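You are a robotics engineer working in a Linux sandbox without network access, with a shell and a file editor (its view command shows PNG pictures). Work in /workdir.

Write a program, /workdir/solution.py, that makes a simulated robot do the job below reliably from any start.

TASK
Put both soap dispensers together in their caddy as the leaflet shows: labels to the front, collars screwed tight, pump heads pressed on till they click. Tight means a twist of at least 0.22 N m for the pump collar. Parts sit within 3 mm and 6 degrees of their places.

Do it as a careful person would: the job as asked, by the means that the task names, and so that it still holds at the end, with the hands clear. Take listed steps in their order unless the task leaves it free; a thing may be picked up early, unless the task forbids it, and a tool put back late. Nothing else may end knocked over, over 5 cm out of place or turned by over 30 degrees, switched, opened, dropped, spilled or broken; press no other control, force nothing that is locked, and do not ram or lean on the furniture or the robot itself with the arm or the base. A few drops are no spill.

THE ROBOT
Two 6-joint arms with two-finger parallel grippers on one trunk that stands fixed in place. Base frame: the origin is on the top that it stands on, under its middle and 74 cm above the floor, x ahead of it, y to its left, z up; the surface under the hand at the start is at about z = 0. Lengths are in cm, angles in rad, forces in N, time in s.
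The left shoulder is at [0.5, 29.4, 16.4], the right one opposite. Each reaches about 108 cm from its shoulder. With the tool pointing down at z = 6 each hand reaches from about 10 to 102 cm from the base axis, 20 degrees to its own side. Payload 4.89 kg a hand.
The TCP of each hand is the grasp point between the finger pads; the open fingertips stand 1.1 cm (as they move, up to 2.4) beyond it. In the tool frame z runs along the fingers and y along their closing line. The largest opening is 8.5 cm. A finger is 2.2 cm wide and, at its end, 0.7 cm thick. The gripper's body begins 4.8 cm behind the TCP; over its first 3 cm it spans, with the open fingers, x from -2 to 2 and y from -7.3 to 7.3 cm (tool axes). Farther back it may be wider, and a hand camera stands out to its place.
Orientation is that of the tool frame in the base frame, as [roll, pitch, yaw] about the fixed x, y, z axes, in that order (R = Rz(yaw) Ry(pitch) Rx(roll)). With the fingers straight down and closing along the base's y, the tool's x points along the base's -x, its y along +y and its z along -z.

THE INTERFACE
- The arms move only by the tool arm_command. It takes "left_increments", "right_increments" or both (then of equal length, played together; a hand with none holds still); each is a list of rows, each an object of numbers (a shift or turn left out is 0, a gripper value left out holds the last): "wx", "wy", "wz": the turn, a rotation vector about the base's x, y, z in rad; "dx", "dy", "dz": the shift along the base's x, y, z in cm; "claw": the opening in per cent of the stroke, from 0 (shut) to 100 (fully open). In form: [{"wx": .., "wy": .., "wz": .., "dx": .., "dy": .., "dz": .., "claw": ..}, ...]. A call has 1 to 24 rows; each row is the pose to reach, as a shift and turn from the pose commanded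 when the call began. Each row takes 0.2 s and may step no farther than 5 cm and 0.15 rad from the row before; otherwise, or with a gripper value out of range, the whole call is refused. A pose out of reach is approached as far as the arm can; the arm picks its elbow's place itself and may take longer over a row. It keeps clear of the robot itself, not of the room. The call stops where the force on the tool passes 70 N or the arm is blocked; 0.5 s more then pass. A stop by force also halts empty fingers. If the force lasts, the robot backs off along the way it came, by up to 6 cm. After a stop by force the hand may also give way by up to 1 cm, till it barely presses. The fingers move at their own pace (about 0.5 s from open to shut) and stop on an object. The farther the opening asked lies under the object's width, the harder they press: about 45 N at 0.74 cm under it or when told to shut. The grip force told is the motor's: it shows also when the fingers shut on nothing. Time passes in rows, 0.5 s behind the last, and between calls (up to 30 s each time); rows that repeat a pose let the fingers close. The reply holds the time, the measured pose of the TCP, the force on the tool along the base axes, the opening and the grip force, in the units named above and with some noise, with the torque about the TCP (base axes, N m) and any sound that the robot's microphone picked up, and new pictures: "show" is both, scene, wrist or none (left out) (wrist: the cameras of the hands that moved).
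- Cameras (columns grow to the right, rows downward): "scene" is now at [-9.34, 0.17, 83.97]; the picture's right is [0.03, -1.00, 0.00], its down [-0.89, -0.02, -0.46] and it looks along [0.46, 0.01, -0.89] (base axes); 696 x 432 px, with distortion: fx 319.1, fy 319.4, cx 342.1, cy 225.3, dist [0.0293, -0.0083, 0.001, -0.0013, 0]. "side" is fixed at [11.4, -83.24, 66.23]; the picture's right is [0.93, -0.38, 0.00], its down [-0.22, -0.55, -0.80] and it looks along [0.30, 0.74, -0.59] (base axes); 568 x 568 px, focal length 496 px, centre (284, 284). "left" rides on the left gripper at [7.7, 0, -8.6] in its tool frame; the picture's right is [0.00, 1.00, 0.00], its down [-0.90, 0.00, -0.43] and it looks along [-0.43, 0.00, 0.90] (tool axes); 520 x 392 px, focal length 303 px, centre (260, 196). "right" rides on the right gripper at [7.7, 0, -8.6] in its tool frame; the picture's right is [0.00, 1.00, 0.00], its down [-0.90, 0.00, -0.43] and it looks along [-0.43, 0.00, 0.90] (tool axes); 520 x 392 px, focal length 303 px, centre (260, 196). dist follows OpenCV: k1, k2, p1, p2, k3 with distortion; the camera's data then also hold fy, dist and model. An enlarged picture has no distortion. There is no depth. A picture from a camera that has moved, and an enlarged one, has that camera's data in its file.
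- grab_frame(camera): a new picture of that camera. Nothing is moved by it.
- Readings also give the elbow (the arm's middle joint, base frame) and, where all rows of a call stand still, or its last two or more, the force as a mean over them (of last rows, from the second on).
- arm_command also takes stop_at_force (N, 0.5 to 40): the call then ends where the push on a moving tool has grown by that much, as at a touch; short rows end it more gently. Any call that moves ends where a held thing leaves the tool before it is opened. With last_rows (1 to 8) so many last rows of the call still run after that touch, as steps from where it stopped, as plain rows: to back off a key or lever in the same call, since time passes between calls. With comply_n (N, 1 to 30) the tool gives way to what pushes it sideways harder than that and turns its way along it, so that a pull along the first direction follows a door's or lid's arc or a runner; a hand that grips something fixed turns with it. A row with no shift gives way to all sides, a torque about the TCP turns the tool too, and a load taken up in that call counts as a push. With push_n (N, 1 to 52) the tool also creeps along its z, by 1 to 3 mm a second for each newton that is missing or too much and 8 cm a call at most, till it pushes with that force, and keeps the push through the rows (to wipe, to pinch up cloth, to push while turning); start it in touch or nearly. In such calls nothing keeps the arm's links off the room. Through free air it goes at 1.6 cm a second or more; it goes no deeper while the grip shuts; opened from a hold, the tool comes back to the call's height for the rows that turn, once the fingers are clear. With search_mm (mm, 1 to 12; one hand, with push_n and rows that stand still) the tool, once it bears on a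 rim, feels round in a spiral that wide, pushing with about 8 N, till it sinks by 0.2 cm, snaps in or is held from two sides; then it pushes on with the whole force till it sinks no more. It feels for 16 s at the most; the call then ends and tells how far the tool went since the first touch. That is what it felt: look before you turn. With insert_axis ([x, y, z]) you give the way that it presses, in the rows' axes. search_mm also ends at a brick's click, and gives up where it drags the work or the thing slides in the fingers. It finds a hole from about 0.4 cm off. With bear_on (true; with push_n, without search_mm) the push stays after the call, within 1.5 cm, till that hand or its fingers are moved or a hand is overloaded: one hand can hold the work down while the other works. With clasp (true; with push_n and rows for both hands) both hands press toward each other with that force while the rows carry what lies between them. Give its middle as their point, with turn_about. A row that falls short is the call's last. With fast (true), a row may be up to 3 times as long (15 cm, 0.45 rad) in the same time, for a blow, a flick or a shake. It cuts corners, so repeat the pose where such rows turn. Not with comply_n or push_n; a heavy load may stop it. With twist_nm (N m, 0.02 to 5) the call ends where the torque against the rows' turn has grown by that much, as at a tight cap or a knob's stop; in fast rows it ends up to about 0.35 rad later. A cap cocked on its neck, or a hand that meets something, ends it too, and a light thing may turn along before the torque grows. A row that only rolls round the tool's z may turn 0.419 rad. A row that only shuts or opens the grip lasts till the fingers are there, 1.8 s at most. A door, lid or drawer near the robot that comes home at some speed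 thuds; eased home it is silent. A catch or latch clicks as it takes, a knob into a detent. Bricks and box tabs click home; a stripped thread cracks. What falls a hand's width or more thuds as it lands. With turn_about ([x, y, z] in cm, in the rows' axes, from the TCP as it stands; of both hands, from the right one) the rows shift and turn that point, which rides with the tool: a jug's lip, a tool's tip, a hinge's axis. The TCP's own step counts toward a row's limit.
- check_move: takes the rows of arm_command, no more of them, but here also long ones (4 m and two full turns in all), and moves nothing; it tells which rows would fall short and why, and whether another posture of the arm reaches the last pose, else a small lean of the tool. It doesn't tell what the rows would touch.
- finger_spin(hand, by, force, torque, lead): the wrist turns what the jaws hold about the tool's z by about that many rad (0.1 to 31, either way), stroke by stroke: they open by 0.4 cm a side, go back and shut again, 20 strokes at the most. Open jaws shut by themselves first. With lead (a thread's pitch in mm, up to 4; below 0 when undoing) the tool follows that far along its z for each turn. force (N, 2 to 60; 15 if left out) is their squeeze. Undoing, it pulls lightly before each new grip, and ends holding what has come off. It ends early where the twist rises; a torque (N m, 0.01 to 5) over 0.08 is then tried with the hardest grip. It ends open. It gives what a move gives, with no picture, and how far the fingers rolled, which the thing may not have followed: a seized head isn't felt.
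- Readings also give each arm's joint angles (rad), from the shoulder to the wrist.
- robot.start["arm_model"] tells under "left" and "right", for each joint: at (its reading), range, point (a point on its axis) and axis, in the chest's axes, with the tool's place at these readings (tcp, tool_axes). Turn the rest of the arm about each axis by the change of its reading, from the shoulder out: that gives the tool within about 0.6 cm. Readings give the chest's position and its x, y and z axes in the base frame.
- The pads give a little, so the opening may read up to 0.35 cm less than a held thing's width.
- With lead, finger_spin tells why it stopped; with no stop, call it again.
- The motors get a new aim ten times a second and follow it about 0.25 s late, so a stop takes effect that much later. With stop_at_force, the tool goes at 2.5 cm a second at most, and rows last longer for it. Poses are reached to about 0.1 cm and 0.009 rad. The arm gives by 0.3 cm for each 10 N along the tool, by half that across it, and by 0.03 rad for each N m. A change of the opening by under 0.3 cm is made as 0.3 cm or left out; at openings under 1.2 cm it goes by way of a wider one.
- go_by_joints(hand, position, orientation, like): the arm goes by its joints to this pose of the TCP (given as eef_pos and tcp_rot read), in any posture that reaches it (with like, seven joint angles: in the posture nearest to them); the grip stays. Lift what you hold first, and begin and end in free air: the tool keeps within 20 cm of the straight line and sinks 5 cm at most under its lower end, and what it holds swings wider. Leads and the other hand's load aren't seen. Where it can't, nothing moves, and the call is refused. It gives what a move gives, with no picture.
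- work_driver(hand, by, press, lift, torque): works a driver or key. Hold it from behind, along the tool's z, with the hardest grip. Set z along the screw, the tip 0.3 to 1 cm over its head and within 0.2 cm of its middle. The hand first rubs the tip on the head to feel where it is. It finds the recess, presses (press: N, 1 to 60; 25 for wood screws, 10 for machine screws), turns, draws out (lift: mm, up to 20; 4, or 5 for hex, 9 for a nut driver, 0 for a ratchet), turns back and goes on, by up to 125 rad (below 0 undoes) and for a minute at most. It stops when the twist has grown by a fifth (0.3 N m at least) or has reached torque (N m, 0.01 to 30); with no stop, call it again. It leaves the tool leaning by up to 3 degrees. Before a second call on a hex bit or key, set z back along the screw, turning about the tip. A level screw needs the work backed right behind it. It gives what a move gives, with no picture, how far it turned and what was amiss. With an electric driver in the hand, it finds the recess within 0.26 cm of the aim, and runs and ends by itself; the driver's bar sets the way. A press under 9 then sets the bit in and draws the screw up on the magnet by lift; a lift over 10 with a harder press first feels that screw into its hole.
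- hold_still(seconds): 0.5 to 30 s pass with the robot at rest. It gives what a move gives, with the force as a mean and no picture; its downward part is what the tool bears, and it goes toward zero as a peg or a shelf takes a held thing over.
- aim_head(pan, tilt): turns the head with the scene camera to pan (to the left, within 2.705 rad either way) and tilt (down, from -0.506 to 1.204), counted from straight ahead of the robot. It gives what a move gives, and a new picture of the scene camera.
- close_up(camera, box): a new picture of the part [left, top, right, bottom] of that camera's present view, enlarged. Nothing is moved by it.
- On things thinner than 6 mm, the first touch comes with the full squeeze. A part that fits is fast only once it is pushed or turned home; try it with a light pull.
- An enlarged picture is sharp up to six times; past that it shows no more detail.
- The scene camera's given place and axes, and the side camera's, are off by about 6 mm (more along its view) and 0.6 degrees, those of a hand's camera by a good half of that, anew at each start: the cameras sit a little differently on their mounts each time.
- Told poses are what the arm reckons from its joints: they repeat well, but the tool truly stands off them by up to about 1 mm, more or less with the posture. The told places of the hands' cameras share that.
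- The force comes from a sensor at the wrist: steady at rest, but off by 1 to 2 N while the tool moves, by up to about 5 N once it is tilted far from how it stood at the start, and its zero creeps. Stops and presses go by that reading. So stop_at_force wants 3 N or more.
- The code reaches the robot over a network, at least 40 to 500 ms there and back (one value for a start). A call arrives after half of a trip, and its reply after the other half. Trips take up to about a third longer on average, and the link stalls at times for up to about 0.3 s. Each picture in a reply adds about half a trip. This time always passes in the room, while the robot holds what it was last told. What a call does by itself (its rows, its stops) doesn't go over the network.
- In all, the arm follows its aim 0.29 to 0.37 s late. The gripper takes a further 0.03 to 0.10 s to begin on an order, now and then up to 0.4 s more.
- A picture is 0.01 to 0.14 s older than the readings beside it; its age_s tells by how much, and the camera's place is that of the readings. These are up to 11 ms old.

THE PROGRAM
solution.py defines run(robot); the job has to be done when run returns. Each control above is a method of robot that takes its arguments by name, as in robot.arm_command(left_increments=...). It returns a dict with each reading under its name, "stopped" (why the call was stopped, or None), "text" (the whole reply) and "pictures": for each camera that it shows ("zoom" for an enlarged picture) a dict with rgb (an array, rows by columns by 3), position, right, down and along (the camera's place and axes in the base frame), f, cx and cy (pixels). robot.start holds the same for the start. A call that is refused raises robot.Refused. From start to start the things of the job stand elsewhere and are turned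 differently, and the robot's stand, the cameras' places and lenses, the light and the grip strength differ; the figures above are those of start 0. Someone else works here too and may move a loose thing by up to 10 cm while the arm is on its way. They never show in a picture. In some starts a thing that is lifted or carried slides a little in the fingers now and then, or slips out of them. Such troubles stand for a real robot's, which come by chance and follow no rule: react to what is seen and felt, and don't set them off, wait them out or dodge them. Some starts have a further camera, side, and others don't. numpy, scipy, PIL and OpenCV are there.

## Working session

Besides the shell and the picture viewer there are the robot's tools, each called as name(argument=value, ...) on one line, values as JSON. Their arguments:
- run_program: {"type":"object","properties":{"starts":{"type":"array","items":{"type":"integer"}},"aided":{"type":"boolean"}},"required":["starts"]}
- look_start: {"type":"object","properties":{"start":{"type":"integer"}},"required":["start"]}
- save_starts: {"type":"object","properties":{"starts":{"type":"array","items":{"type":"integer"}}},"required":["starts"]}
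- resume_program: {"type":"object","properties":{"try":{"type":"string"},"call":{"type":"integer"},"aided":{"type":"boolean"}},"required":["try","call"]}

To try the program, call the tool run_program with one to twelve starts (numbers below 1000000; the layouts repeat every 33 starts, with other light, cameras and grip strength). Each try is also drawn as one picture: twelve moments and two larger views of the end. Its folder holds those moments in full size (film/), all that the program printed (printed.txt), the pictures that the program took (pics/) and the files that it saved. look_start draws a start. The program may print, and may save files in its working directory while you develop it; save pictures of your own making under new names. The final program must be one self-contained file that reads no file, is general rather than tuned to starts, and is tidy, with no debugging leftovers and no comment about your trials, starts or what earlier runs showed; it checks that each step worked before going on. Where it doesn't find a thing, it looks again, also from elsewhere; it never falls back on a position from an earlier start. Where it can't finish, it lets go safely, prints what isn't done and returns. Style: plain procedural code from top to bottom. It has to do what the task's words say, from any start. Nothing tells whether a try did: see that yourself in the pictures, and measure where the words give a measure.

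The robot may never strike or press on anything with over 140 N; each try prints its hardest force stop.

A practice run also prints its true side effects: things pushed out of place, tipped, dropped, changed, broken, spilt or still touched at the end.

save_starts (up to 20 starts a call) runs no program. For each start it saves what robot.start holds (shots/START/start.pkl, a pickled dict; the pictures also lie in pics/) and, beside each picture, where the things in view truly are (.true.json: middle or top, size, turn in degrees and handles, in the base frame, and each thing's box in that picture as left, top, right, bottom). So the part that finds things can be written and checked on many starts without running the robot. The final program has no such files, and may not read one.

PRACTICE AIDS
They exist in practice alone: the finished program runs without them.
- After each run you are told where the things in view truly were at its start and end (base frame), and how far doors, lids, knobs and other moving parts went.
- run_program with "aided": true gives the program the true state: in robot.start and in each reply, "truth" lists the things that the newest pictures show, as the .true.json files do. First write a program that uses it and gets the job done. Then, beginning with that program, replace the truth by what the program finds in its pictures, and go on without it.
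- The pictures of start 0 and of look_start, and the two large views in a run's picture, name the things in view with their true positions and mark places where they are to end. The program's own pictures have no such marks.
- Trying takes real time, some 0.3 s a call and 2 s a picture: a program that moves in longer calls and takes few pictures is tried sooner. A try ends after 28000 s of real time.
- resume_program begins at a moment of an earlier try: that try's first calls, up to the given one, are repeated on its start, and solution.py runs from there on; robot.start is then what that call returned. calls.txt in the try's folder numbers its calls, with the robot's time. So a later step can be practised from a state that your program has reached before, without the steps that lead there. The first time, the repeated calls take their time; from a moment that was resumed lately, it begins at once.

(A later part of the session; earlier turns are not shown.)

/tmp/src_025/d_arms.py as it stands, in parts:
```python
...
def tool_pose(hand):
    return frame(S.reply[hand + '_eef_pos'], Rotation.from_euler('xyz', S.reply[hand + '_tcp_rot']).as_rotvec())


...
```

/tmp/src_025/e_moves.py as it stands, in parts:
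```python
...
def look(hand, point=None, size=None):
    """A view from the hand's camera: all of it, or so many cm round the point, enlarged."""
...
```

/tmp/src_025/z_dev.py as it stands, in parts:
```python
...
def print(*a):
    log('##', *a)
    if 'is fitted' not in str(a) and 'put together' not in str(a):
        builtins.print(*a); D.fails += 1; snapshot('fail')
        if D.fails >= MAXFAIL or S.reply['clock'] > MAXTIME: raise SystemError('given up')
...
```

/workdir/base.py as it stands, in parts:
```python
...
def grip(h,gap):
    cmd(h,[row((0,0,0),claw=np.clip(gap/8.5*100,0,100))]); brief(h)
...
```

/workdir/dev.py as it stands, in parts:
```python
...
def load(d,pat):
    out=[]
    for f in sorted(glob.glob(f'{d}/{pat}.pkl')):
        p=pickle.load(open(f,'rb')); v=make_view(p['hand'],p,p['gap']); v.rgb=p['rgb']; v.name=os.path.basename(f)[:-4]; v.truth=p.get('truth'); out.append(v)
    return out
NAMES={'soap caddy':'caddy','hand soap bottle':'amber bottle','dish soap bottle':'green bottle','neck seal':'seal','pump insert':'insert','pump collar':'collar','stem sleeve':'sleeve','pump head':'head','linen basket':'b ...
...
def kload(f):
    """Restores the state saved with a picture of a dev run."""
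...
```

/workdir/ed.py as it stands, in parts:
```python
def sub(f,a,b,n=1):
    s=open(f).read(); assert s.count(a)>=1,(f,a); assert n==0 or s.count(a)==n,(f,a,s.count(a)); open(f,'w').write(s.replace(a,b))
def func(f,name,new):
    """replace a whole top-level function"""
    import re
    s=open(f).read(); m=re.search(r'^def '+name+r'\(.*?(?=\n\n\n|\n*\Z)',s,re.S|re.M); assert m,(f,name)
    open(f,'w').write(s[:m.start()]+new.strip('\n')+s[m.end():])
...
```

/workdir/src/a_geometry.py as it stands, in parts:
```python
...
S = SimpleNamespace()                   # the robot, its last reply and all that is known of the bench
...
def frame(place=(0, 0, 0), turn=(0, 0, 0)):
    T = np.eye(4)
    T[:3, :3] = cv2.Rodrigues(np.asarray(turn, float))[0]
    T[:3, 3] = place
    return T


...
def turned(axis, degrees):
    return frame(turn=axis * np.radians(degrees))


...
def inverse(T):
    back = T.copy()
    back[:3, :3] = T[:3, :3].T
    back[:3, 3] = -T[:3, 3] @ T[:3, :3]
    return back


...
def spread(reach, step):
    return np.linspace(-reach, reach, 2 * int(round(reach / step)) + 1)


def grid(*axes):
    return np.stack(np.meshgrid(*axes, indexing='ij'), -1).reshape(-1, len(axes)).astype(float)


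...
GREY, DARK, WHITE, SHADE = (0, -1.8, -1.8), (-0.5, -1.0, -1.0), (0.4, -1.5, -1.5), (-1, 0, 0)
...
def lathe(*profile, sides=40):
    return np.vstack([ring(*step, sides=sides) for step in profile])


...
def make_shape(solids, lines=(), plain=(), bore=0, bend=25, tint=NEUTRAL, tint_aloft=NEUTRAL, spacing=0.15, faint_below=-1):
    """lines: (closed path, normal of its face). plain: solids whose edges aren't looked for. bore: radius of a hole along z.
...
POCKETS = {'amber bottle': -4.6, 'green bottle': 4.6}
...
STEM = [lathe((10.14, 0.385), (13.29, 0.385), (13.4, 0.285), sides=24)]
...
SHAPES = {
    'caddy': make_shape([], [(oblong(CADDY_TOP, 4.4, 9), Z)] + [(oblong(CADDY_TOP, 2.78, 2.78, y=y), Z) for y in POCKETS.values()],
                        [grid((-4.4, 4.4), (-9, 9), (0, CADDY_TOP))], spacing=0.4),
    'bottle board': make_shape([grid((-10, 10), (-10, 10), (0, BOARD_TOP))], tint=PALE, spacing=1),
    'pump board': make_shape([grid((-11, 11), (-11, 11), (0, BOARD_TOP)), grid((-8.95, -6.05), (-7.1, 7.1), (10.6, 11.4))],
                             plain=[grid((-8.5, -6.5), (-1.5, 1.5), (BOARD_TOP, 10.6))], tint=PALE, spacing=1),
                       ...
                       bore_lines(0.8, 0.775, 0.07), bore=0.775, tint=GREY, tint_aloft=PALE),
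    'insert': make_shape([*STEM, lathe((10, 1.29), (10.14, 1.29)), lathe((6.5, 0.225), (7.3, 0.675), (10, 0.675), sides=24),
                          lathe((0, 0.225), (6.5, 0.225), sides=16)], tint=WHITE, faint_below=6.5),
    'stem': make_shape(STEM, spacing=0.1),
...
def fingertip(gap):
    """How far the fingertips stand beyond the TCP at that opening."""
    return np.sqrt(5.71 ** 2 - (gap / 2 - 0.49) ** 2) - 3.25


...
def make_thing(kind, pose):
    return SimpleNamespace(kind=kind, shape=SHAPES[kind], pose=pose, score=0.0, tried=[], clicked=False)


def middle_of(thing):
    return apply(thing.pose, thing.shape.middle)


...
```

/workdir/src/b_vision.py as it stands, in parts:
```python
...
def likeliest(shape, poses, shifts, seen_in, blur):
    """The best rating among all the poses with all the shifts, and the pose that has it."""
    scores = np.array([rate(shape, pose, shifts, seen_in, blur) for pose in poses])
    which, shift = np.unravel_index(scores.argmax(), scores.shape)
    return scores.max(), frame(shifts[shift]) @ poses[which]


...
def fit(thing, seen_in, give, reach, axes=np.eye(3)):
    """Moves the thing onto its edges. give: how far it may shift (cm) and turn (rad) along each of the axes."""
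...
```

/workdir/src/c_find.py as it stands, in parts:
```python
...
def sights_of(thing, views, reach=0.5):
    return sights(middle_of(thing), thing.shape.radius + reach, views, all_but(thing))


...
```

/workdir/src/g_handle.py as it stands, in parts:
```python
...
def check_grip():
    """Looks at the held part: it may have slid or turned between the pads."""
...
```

View /workdir/v/a.png

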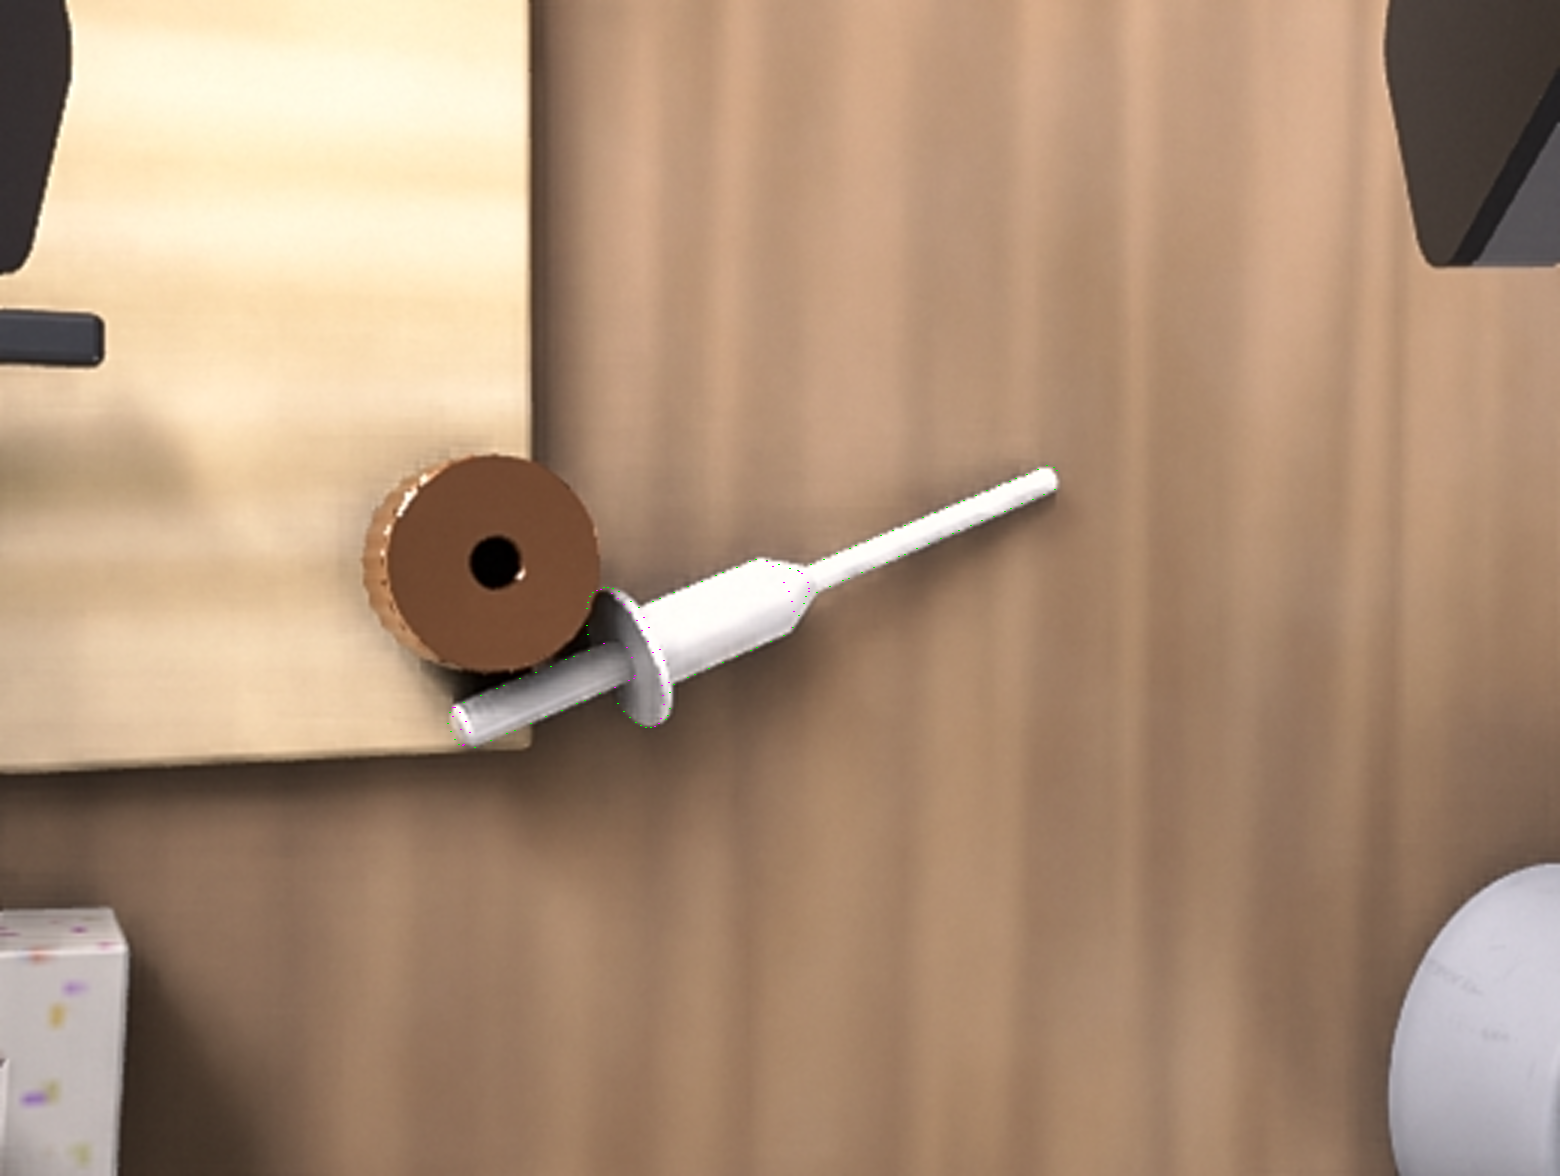

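```bash
cd /workdir && cat ed.py && python - <<'EOF'
from ed import *
sub(A,"""    'insert': make_shape([*STEM, lathe((10, 1.29), (10.14, 1.29)), lathe((6.5, 0.225), (7.3, 0.675), (10, 0.675), sides=24),
                          lathe((0, 0.225), (6.5, 0.225), sides=16)], tint=WHITE, faint_below=6.5),""",
"""    'insert': make_shape([*STEM, lathe((10, 1.3), (10.14, 1.3)), lathe((6.3, 0.33), (6.97, 0.75), (10, 0.75), sides=24),
                          lathe((0, 0.265), (6.3, 0.265), sides=16)], tint=WHITE, faint_below=6.3),""")
EOF
cat > t_grip.py <<'EOF'
import sys; sys.path.insert(0,'/workdir')
from dev import *
import dev
kind=sys.argv[1]
if len(sys.argv)>2: exec(sys.argv[2],vars(dev))
G_=[f for k,f in pickle.load(open('/tmp/grips.p','rb')) if k.endswith(kind)][:70]
def chk(v,grip):
    t=S.held; t.hand=v.hand; t.grip=grip
    dev.look=lambda *a:v; dev.tool_pose=lambda h:v.fingers.pose
    dev.check_grip(); return t.grip.copy(),t.score
res=collections.defaultdict(list)
for f in G_:
    v=kload(f); t=S.held; g0=inverse(v.fingers.pose)@t.pose
    c=[x for x in v.truth if NAMES.get(x['name'])==t.kind]
    if not c: continue
    tr=min(c,key=lambda x:np.linalg.norm(middle_of(t)-x['centre']))
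    g1,s=chk(v,g0); e=middle_of(t)-tr['centre']
    res['plain'].append((np.linalg.norm(e[:2]),abs(e[2]),s,f))
    for name,P in (('slide',frame((0,0,-0.7))),('tilt+5',turned(Y,5)),('tilt-5',turned(Y,-5)),('tilt12',turned(Y,12)),('x',frame((0.4,0,0)))):
        g2,s2=chk(v,P@g0); d=(g2-g1)[:3,3]; res[name].append((np.hypot(*d[:2]),abs(d[2]),s2,f))
for k,r in res.items():
    a=np.array([x[:3] for x in r]); print(k,'xy',np.percentile(a[:,0],[50,90,100]).round(2),'z',np.percentile(a[:,1],[50,90,100]).round(2),'score',np.percentile(a[:,2],[0,10,50]).round(2),'bad',(a[:,0]>.35).sum(),(a[:,1]>.3).sum(),'of',len(a))
EOF
export OPENBLAS_NUM_THREADS=1; python t_grip.py insert & python t_grip.py insert "SHAPES['insert'].tint_aloft=np.array(PALE,'f4',ndmin=2).T" > /tmp/o2; wait; cat /tmp/o2
```

```text
def sub(f,a,b,n=1):
    s=open(f).read(); assert s.count(a)>=1,(f,a); assert n==0 or s.count(a)==n,(f,a,s.count(a)); open(f,'w').write(s.replace(a,b))
def func(f,name,new):
    """replace a whole top-level function"""
    import re
    s=open(f).read(); m=re.search(r'^def '+name+r'\(.*?(?=\n\n\n|\n*\Z)',s,re.S|re.M); assert m,(f,name)
    open(f,'w').write(s[:m.start()]+new.strip('\n')+s[m.end():])
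A,B,C,Dd,Ee,F,G,H,Zz=['/workdir/src/'+x for x in ('a_geometry.py','b_vision.py','c_find.py','d_arms.py','e_moves.py','f_survey.py','g_handle.py','h_steps.py','z_dev.py')]
plain xy [0.11 0.21 0.3 ] z [0.03 0.12 0.67] score [0.16 0.29 0.34] bad 0 2 of 63
slide xy [0.03 0.09 0.5 ] z [0.06 0.31 1.83] score [0.05 0.26 0.33] bad 1 10 of 63
tilt+5 xy [0.14 0.34 1.17] z [0.63 1.57 1.79] score [0.11 0.18 0.3 ] bad 6 57 of 63
tilt-5 xy [0.13 1.06 1.18] z [0.16 0.57 1.72] score [0.07 0.15 0.28] bad 22 18 of 63
tilt12 xy [1.32 2.7  2.81] z [0.88 1.1  1.77] score [0.02 0.09 0.17] bad 56 59 of 63
x xy [0.12 0.43 0.5 ] z [0.35 0.97 1.35] score [0.05 0.25 0.33] bad 19 37 of 63
plain xy [0.12 0.3  1.05] z [0.04 0.68 1.84] score [-0.05  0.16  0.35] bad 6 11 of 63
slide xy [0.06 0.5  0.75] z [0.21 1.31 2.61] score [-0.05  0.12  0.35] bad 9 24 of 63
tilt+5 xy [0.3  1.15 1.76] z [1.04 2.06 2.68] score [-0.1   0.1   0.33] bad 29 52 of 63
tilt-5 xy [0.92 1.11 1.62] z [0.32 1.34 1.94] score [-0.05  0.1   0.3 ] bad 42 35 of 63
tilt12 xy [1.38 2.72 3.27] z [0.85 1.69 2.85] score [-0.1   0.02  0.16] bad 58 55 of 63
x xy [0.37 0.5  0.79] z [0.71 1.37 2.3 ] score [-0.02  0.15  0.37] bad 37 47 of 63
```

```bash
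cd /workdir && python - <<'EOF'
from ed import *
func(B,'refit','''
def refit(thing, seen_in, spans, give, axes=np.eye(3), poses=None):
    """Looks for the fitted thing, or for any of the poses, up to so many cm off along each of the axes,
    and for a head's nozzle to either side. Moves the thing if it shows clearly better there."""
    step = min(0.25, 0.12 * thing.shape.radius)
    poses = poses or [thing.pose @ turned(Z, spin) for spin in (spread(24, 3) if thing.kind == 'head' else [0])]
    shifts = grid(*[spread(span, step) for span in spans]) @ axes.T
    rival = make_thing(thing.kind, likeliest(thing.shape, poses, shifts, seen_in, 0.5 * step)[1])
    if fit(rival, seen_in, give, step, axes) > thing.score + 0.06:
        thing.pose, thing.score = rival.pose, rival.score
    return thing.score
''')
func(G,'check_grip','''
def check_grip():
    """Looks at the held part: it may have slid or turned between the pads."""
    part, hand = S.held, S.held.hand
    view = look(hand, middle_of(part), 2 * part.shape.radius + 3)
    tool, slide = view.fingers.pose, min(1.5, part.shape.radius)
    give = np.array([0.02 if part.kind in POCKETS else 0.08, 0.05, 0.05, 0.001, 0.004, 0.03 if part.kind == 'head' else 0.001])
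    part.pose = tool @ part.grip
    seen_in = sights_of(part, [view], slide)
    swung = [tool @ turned(Y, angle) @ part.grip for angle in spread(20, 15 / part.shape.radius)]
    fit(part, seen_in, give, 0.1, tool[:3, :3])
    refit(part, seen_in, (0, 0, slide), give * (1, 1, 3, 1, 1, 1), tool[:3, :3])
    refit(part, seen_in, (slide / 2, 0, slide), (0.5, 0.05, 0.5, 0.002, 0.1, give[5]), tool[:3, :3], swung)
    part.grip = inverse(tool) @ part.pose
    part.pose = tool_pose(hand) @ part.grip
''')
EOF
cat > /tmp/x1.py <<'EOF'
sh=SHAPES['insert']
sh.length=sh.length*np.where(sh.point[:,2]<0.01,8,1)*np.where(sh.point[:,2]>10.2,0.3,1)
EOF
export OPENBLAS_NUM_THREADS=1; time python t_grip.py insert & python t_grip.py insert "exec(open('/tmp/x1.py').read())" > /tmp/o2; wait; cat /tmp/o2
```

```text
plain xy [0.11 0.19 0.36] z [0.03 0.07 0.83] score [0.16 0.28 0.34] bad 1 1 of 63
slide xy [0.04 0.09 0.15] z [0.06 0.38 0.74] score [0.05 0.25 0.33] bad 0 10 of 63
tilt+5 xy [0.07 0.5  0.96] z [0.4  0.94 1.63] score [0.14 0.23 0.33] bad 8 41 of 63
tilt-5 xy [0.07 0.42 1.09] z [0.36 0.57 1.59] score [0.12 0.22 0.33] bad 7 38 of 63
tilt12 xy [0.07 0.33 0.82] z [0.35 0.79 1.97] score [0.12 0.24 0.33] bad 6 39 of 63
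x xy [0.19 0.44 0.54] z [0.37 0.96 1.44] score [0.05 0.23 0.32] bad 20 39 of 63
plain xy [0.09 0.17 0.22] z [0.03 0.07 0.15] score [0.2  0.28 0.42] bad 0 0 of 63
slide xy [0.06 0.16 0.24] z [0.17 0.43 0.74] score [0.15 0.25 0.4 ] bad 0 13 of 63
tilt+5 xy [0.12 0.42 1.15] z [0.4  1.09 1.49] score [0.04 0.21 0.38] bad 9 36 of 63
tilt-5 xy [0.18 0.42 1.06] z [0.53 1.06 1.24] score [0.07 0.21 0.37] bad 10 44 of 63
tilt12 xy [0.13 0.38 2.73] z [0.43 0.97 1.74] score [0.04 0.21 0.37] bad 9 45 of 63
x xy [0.3  0.39 1.15] z [0.73 0.96 1.52] score [0.11 0.22 0.39] bad 18 46 of 63
real	0m50.786s
user	0m49.992s
sys	0m0.281s
```

```bash
cd /workdir && python - <<'EOF'
from ed import *
sub(G,"""    refit(part, seen_in, (slide / 2, 0, slide), (0.5, 0.05, 0.5, 0.002, 0.1, give[5]), tool[:3, :3], swung)
""","""    refit(part, seen_in, (0, 0, 0), give * (1, 1, 1, 1, 3, 1), tool[:3, :3], swung)
    refit(part, seen_in, (slide / 2, 0, slide), (0.5, 0.05, 0.5, 0.002, 0.1, give[5]), tool[:3, :3], swung)
""")
sub(G,"spread(20, 15 / part.shape.radius)","spread(20, 10 / part.shape.radius)")
EOF
cat > /tmp/x2.py <<'EOF'
sh=SHAPES['insert']
sh.length=sh.length*np.where(sh.point[:,2]<0.01,6,1)
EOF
export OPENBLAS_NUM_THREADS=1; time python t_grip.py insert "exec(open('/tmp/x2.py').read())"  & python t_grip.py insert "exec(open('/tmp/x1.py').read())" > /tmp/o2; wait; cat /tmp/o2
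```

```text
plain xy [0.1  0.17 0.69] z [0.03 0.08 1.17] score [0.14 0.24 0.36] bad 1 1 of 63
slide xy [0.03 0.15 0.35] z [0.08 0.37 1.11] score [0.1  0.23 0.35] bad 0 10 of 63
tilt+5 xy [0.04 0.13 0.63] z [0.01 0.23 0.92] score [0.14 0.25 0.34] bad 1 5 of 63
tilt-5 xy [0.02 0.24 1.11] z [0.01 0.05 1.42] score [0.13 0.23 0.34] bad 4 4 of 63
tilt12 xy [0.02 0.27 0.45] z [0.01 0.24 1.41] score [0.12 0.22 0.34] bad 2 5 of 63
x xy [0.1  0.38 0.53] z [0.28 0.92 1.58] score [0.14 0.22 0.33] bad 12 30 of 63
plain xy [0.09 0.17 0.22] z [0.03 0.07 0.15] score [0.2  0.28 0.42] bad 0 0 of 63
slide xy [0.06 0.15 0.23] z [0.16 0.4  0.73] score [0.15 0.25 0.4 ] bad 0 11 of 63
tilt+5 xy [0.03 0.14 0.34] z [0.01 0.12 1.07] score [0.2  0.25 0.39] bad 0 4 of 63
tilt-5 xy [0.02 0.22 1.1 ] z [0.01 0.22 0.97] score [0.12 0.24 0.39] bad 5 6 of 63
tilt12 xy [0.01 0.24 0.65] z [0.01 0.07 0.9 ] score [0.16 0.22 0.39] bad 4 4 of 63
x xy [0.3  0.39 1.15] z [0.72 0.96 1.52] score [0.11 0.23 0.39] bad 17 43 of 63
real	1m21.475s
user	1m20.239s
sys	0m0.292s
```

```bash
cd /workdir && python - <<'EOF'
from ed import *
func(A,'gripper_shape','''
def gripper_shape(gap):
    """The fingers and the palm in the tool frame, as far as the hand camera can see them. A narrow gap is too dark to see into."""
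    tip, y = fingertip(gap), gap / 2
    finger = [grid((-1.1, 1.1), (y if gap > 1 else 0, y + 0.7), (tip - 3.75, tip)),
              grid((-0.8, 0.8), (y + 0.7, y + 1.35), (tip - 3.75, tip - 0.5)),
              np.array([(x, *p) for x in (-1.8, 1.8) for p in ((y + 0.2, tip - 3.6), (y + 3.1, tip - 4.2), (7, -8), (1, -8))])]
    return make_shape([], plain=finger + [points * (1, -1, 1) for points in finger] + [grid((-2, 2), (-3, 3), (-10, -4.8))])
''')
EOF
export OPENBLAS_NUM_THREADS=1; time python t_grip.py insert "exec(open('/tmp/x2.py').read())"  & python t_grip.py insert  > /tmp/o2; wait; cat /tmp/o2
```

```text
plain xy [0.1  0.18 0.41] z [0.02 0.07 0.6 ] score [0.19 0.24 0.37] bad 1 1 of 63
slide xy [0.07 0.17 0.27] z [0.2  0.43 0.68] score [0.18 0.25 0.37] bad 0 13 of 63
tilt+5 xy [0.04 0.08 0.31] z [0.01 0.06 1.  ] score [0.14 0.24 0.36] bad 0 4 of 63
tilt-5 xy [0.01 0.11 1.  ] z [0.01 0.03 1.33] score [0.13 0.25 0.35] bad 3 2 of 63
tilt12 xy [0.01 0.06 0.37] z [0.01 0.03 1.33] score [0.11 0.24 0.35] bad 1 2 of 63
x xy [0.3  0.39 0.48] z [0.71 0.96 1.15] score [0.13 0.23 0.37] bad 16 46 of 63
plain xy [0.1  0.18 0.26] z [0.03 0.07 0.22] score [0.19 0.27 0.36] bad 0 0 of 63
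slide xy [0.04 0.11 0.36] z [0.14 0.28 0.85] score [0.2  0.28 0.36] bad 1 6 of 63
tilt+5 xy [0.09 0.22 1.19] z [0.01 0.24 0.92] score [0.12 0.26 0.34] bad 2 6 of 63
tilt-5 xy [0.03 0.19 1.04] z [0.01 0.3  0.82] score [0.16 0.24 0.35] bad 2 7 of 63
tilt12 xy [0.03 0.2  0.37] z [0.01 0.29 0.82] score [0.2  0.25 0.35] bad 1 7 of 63
x xy [0.35 0.42 0.5 ] z [0.74 0.96 1.16] score [0.15 0.24 0.34] bad 27 49 of 63
real	1m24.665s
user	1m23.081s
sys	0m0.324s
```

```bash
cd /workdir && awk '/## 633 s/{c++} c>=1' runs/026_start240/log.txt | grep -v "overview\|^     [a-z]" | cut -c1-210 | head -90; awk '/## 400 s/{c++} c>=1' runs/026_start256/log.txt | grep -v "overview\|^     [a-z]" | cut -c1-210 | head -90
```

```text
## 633 s: the insert is not where it was seen
    spare insert 0.13 at[ 57.18 -33.6    1.92] tilt93.5 yaw-2 err[ 16.6  -29.45  -7.5 ] truetilt0 dyaw175
    spare sleeve 0.20 at[ 36.76 -28.85   1.74] tilt82.2 yaw-145 err[ 14.07 -13.39   1.22] truetilt0 dyaw-38
    cpu 181 corr {'left': array([ 0.17, -0.08, -1.01,  0.35,  0.16, -0.3 ]), 'right': array([ 0.12,  0.12, -0.49,  0.04,  0.4 , -0.09])}
432 683s L travel<reach_one<inspect<grasp n6  p[32.91 -2.76 20.03] tilt50 yaw-0 gap8.52 g0 F[-2.1 -1.8 -2.4]  
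433 L close_up look<inspect<grasp<fetch
435 686s L travel<reach_one<inspect<grasp n8  p[18.78  5.77 22.03] tilt25 yaw-5 gap8.52 g0 F[ 0.3 -0.7 -1.9]  
436 L close_up look<inspect<grasp<fetch
    recognise insert 0.34 at[18.17 -9.1   0.26] tilt84.2 yaw129 err[0.15 0.06 0.04] truetilt84 dyaw-122
438 692s L travel<hover_over<grasp<fetch n14  p[21.54  5.35  8.45] tilt28 yaw62 gap2.12 g0 F[ 0.9 -0.2 -1.1]  
    plan 1 left cost5.6 gap2.2 directTrue nearFalse p[21.96  2.55  3.11] z[ 0.07 -0.46 -0.88] y[-0.9   0.35 -0.26]
439 L close_up look<grasp<fetch<install
    recognise insert 0.34 at[18.15 -9.16  0.26] tilt84.1 yaw139 err[ 0.13 -0.    0.05] truetilt84 dyaw-112
441 696s L travel<hover_over<grasp<fetch n2  p[21.49  5.26  8.44] tilt28 yaw62 gap2.12 g0 F[ 0.7  0.3 -1.1]  
    plan 1 left cost5.0 gap2.2 directTrue nearTrue p[21.93  2.48  3.12] z[ 0.07 -0.46 -0.88] y[-0.9   0.36 -0.26]
442 699s L feel<grasp<fetch<install n14 {'stop_at_force': 8} p[21.99  2.45  3.07] tilt28 yaw62 gap2.12 g0 F[ 1.4  0.  -1.3]  
443 700s L set_gap<take_hold<grasp<fetch n1  p[21.99  2.46  3.08] tilt28 yaw62 gap0.76 g42 F[ 1.1  0.2 -1. ]  
444 701s L glide<rise<lift<fetch n1  p[21.99  2.47  4.05] tilt28 yaw62 gap0.76 g42 F[ 0.7  0.1 -1.9]  
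445 702s L glide<lift<fetch<install n2  p[21.69  4.3   7.58] tilt28 yaw62 gap0.76 g42 F[ 0.6  0.2 -1.8]  
447 707s L travel<reach_one<put_on<install n20  p[32.63  7.14 31.07] tilt57 yaw-27 gap0.76 g42 F[ 0.7  1.1 -1.3]  
448 708s L travel<reach_one<put_on<install n2  p[33.04  7.52 31.72] tilt60 yaw-39 gap0.76 g41 F[ 0.9  1.5 -1.1]  
449 L close_up look<check_grip<put_on<install
    grip [ 9.92 -0.01  7.69] axis [-0.86  0.   -0.51] insert 0.15 at[34.38  6.54 19.28] tilt0.3 yaw-9 err[0.05 0.04 0.08] truetilt0 dyaw174
450 L close_up look<sight_caddy<sight_seat<put_on
    caddy [0. 0.] caddy 0.00 at[33.48  0.39 -0.  ] tilt0.0 yaw-174 err[ 0.08 -0.01 -0.  ] truetilt0 dyaw0
    seat False [0.15, 0.0] caddy 0.33 at[33.48  0.39 -0.  ] tilt0.0 yaw-174 err[ 0.08 -0.01 -0.  ] truetilt0 dyaw0 seal 0.63 at[33.03  4.99 11.5 ] tilt0.0 yaw-174 err[ 0.13  0.09 -0.  ] truetilt0 dyaw-74
452 712s L park<travel<seek_caddy<put_on n13  p[39.99 46.   42.04] tilt1 yaw0 gap0.76 g42 F[ 0.6 -0.5 -0.3]  
454 716s R travel<seek_caddy<put_on<install n12  p[36.69 -6.39 34.95] tilt28 yaw6 gap8.52 g0 F[ 0.3 -1.3  0.3]  
455 R grab_frame look<seek_caddy<put_on<install
457 718s R travel<seek_caddy<put_on<install n5  p[36.73  7.25 34.94] tilt28 yaw-5 gap8.52 g0 F[ 0.4 -1.7  0.6]  
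458 R grab_frame look<seek_caddy<put_on<install
460 722s R park<travel<reach_one<put_on n16  p[ 39.99 -46.03  41.99] tilt0 yaw-0 gap8.52 g0 F[0.  0.1 0.3]  
462 726s L travel<reach_one<put_on<install n13  p[32.83  7.53 31.78] tilt59 yaw-39 gap0.76 g42 F[ 1.6  1.5 -1.4]  
463 L close_up look<check_grip<put_on<install
    grip [ 9.92 -0.03  7.69] axis [-0.86  0.   -0.51] insert 0.19 at[34.08  6.56 19.33] tilt0.2 yaw-9 err[-0.01  0.05  0.03] truetilt1 dyaw173
464 L close_up look<sight_caddy<sight_seat<put_on
    caddy [0. 0.] caddy 0.00 at[33.39  0.39 -0.  ] tilt0.0 yaw-174 err[-0.01 -0.01 -0.  ] truetilt0 dyaw0
    seat False [0.19, 0.0] caddy 0.33 at[33.39  0.39 -0.  ] tilt0.0 yaw-174 err[-0.01 -0.01 -0.  ] truetilt0 dyaw0 seal 0.63 at[32.9   4.99 11.5 ] tilt0.0 yaw-174 err[-0.    0.09 -0.  ] truetilt0 dyaw-74
466 730s L park<travel<seek_caddy<put_on n13  p[40.03 45.97 41.98] tilt0 yaw0 gap0.76 g42 F[ 0.2 -0.1  0.1]  
468 733s R travel<seek_caddy<put_on<install n12  p[36.64 -6.37 34.96] tilt28 yaw6 gap8.52 g0 F[ 0.2 -1.1  0. ]  
469 R grab_frame look<seek_caddy<put_on<install
471 735s R travel<seek_caddy<put_on<install n5  p[36.65  7.21 34.92] tilt28 yaw-5 gap8.52 g0 F[ 0.5 -1.7  0.7]  
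472 R grab_frame look<seek_caddy<put_on<install
474 740s R park<travel<reach_one<put_on n16  p[ 39.99 -45.97  42.04] tilt0 yaw0 gap8.52 g0 F[-0.5 -0.1  0.4]  
476 743s L travel<reach_one<put_on<install n13  p[32.84  7.61 31.74] tilt59 yaw-39 gap0.76 g42 F[ 1.3  1.5 -0.8]  
477 L close_up look<check_grip<put_on<install
    grip [ 9.9  -0.03  7.7 ] axis [-0.86  0.   -0.51] insert 0.21 at[34.06  6.63 19.29] tilt0.3 yaw-9 err[-0.01  0.01  0.09] truetilt1 dyaw173
478 L close_up look<sight_caddy<sight_seat<put_on
    caddy [0. 0.] caddy 0.00 at[33.4   0.39 -0.  ] tilt0.0 yaw-174 err[-0.   -0.01 -0.  ] truetilt0 dyaw0
    seat False [0.21, 0.0] caddy 0.33 at[33.4   0.39 -0.  ] tilt0.0 yaw-174 err[-0.   -0.01 -0.  ] truetilt0 dyaw0 seal 0.63 at[32.91  4.98 11.5 ] tilt0.0 yaw-174 err[ 0.01  0.08 -0.  ] truetilt0 dyaw-74
480 747s L park<travel<seek_caddy<put_on n13  p[40.   45.96 42.03] tilt0 yaw-0 gap0.76 g42 F[ 0.5 -0.5  0. ]  
482 750s R travel<seek_caddy<put_on<install n12  p[36.61 -6.34 34.95] tilt28 yaw5 gap8.52 g0 F[ 0.  -1.3  0. ]  
483 R grab_frame look<seek_caddy<put_on<install
485 752s R travel<seek_caddy<put_on<install n5  p[36.66  7.24 34.9 ] tilt28 yaw-6 gap8.52 g0 F[ 0.  -1.8  0.5]  
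486 R grab_frame look<seek_caddy<put_on<install
## 752 s: the insert does not go onto its seat
GIVEN UP
cpu 192
## 400 s: the insert is not where it was seen
    spare sleeve 0.13 at[ 27.39 -38.72   0.82] tilt93.2 yaw143 err[-11.12  -8.47  -0.82] truetilt0 dyaw-142
    cpu 88 corr {'left': array([-0.19, -0.24, -0.28,  0.15, -0.04,  0.08]), 'right': array([-0.53,  0.18,  1.07, -0.15, -0.05,  0.4 ])}
318 443s L park<travel<reach_one<inspect n5  p[40.01 46.01 42.02] tilt0 yaw0 gap8.52 g0 F[ 0.   0.  -0.3]  
320 446s R travel<reach_one<inspect<grasp n10  p[ 23.62 -26.05  18.2 ] tilt47 yaw17 gap8.48 g0 F[ 1.5 -0.5 -2.4]  
321 R close_up look<inspect<grasp<fetch
323 451s R travel<reach_one<inspect<grasp n18  p[ 29.67 -15.06  21.18] tilt35 yaw-101 gap8.48 g0 F[ 1.4 -1.1 -1.5]  
324 R close_up look<inspect<grasp<fetch
    recognise insert 0.31 at[ 14.02 -14.01   0.29] tilt84.2 yaw78 err[ 0.1  -0.06  0.07] truetilt84 dyaw-124
## 451 s: the insert cannot be reached
GIVEN UP
cpu 92
```

```bash
cd /workdir && grep -l "slipped out" runs/*/log.txt; for f in $(grep -l "slipped out" runs/*/log.txt); do echo "--- $f"; grep -B4 -A1 "slipped out" $f | cut -c1-260; done; echo; cat runs/02[3-6]*/log.txt | grep -c "is fitted"; cat runs/02[3-6]*/log.txt | grep "^##" | grep -v "is fitted" | sed 's/## [0-9]* s: //' | sort | uniq -c | sort -rn
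```

```text
runs/020_start10/log.txt
runs/024_start1/log.txt
--- runs/020_start10/log.txt
92 216s R grasp<fetch<install n1  p[26.1  37.84  8.78] tilt0 yaw33 gap4.24 g0 F[-0.5 -0.8  0.3]  
93 219s R feel<grasp<fetch<install n14 {'stop_at_force': 8} p[25.99 37.87  2.86] tilt0 yaw33 gap4.24 g0 F[ 0.5 -0.3  0.5]  
94 221s R set_gap<take_hold<grasp<fetch n1  p[25.94 37.82  2.9 ] tilt0 yaw33 gap2.76 g20 F[0.  0.6 3.1]  
95 222s R glide<rise<lift<fetch n1  p[25.98 37.85  3.81] tilt0 yaw33 gap2.16 g0 F[ 0.  -0.3 -0.5] STOP stopped in row 1 (right hand): the held thing left the tool 
## 222 s: the seal slipped out of the fingers
96 224s R back_off n3  p[25.97 37.84  9.84] tilt0 yaw33 gap2.16 g0 F[-0.2  0.   0.1]  
--- runs/024_start1/log.txt
108 170s L feel<grasp<fetch<install n19 {'stop_at_force': 8} p[34.38 26.01  8.5 ] tilt0 yaw-7 gap7.44 g0 F[ 0.4 -0.8 -0.2]  
109 172s L set_gap<take_hold<grasp<fetch n1  p[34.37 26.01  8.53] tilt0 yaw-7 gap5.40 g26 F[0.2 0.4 1.5]  
110 173s L glide<rise<lift<fetch n2  p[34.36 26.   11.72] tilt0 yaw-7 gap5.40 g26 F[-0.2 -0.6 -2.1]  
111 174s L glide<lift<fetch<install n2  p[34.33 25.99 15.69] tilt0 yaw-7 gap4.44 g0 F[ 1.3 -0.2  0.1] STOP stopped in row 2 (left hand): the held thing left the tool 
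## 174 s: the green bottle slipped out of the fingers
113 178s L park<travel<overview<survey n11  p[40.97 27.99 54.02] tilt0 yaw0 gap8.52 g0 F[ 0.1 -0.3 -0.4]  

371
     27 ## Both dispensers are put together.
      9 the sleeve is not where it was seen
      5 the seal cannot be reached
      5 the insert does not go onto its seat
      4 the green bottle cannot be reached
      4 the collar is not where it was seen
      3 the insert is not where it was seen
      3 the fingers missed the collar
      2 the head does not sit as it should
      2 the green bottle is not where it was seen
      2 no clear way was found
      1 the sleeve cannot be reached
      1 the seal is not where it was seen
      1 the left arm was held up on its way
      1 the left arm was held up
      1 the insert cannot be reached
      1 the head is not where it was seen
      1 the green bottle slipped out of the fingers
      1 the fingers missed the seal
      1 the fingers missed the green bottle
      1 the amber bottle is not where it was seen
      1 the amber bottle cannot be reached
```

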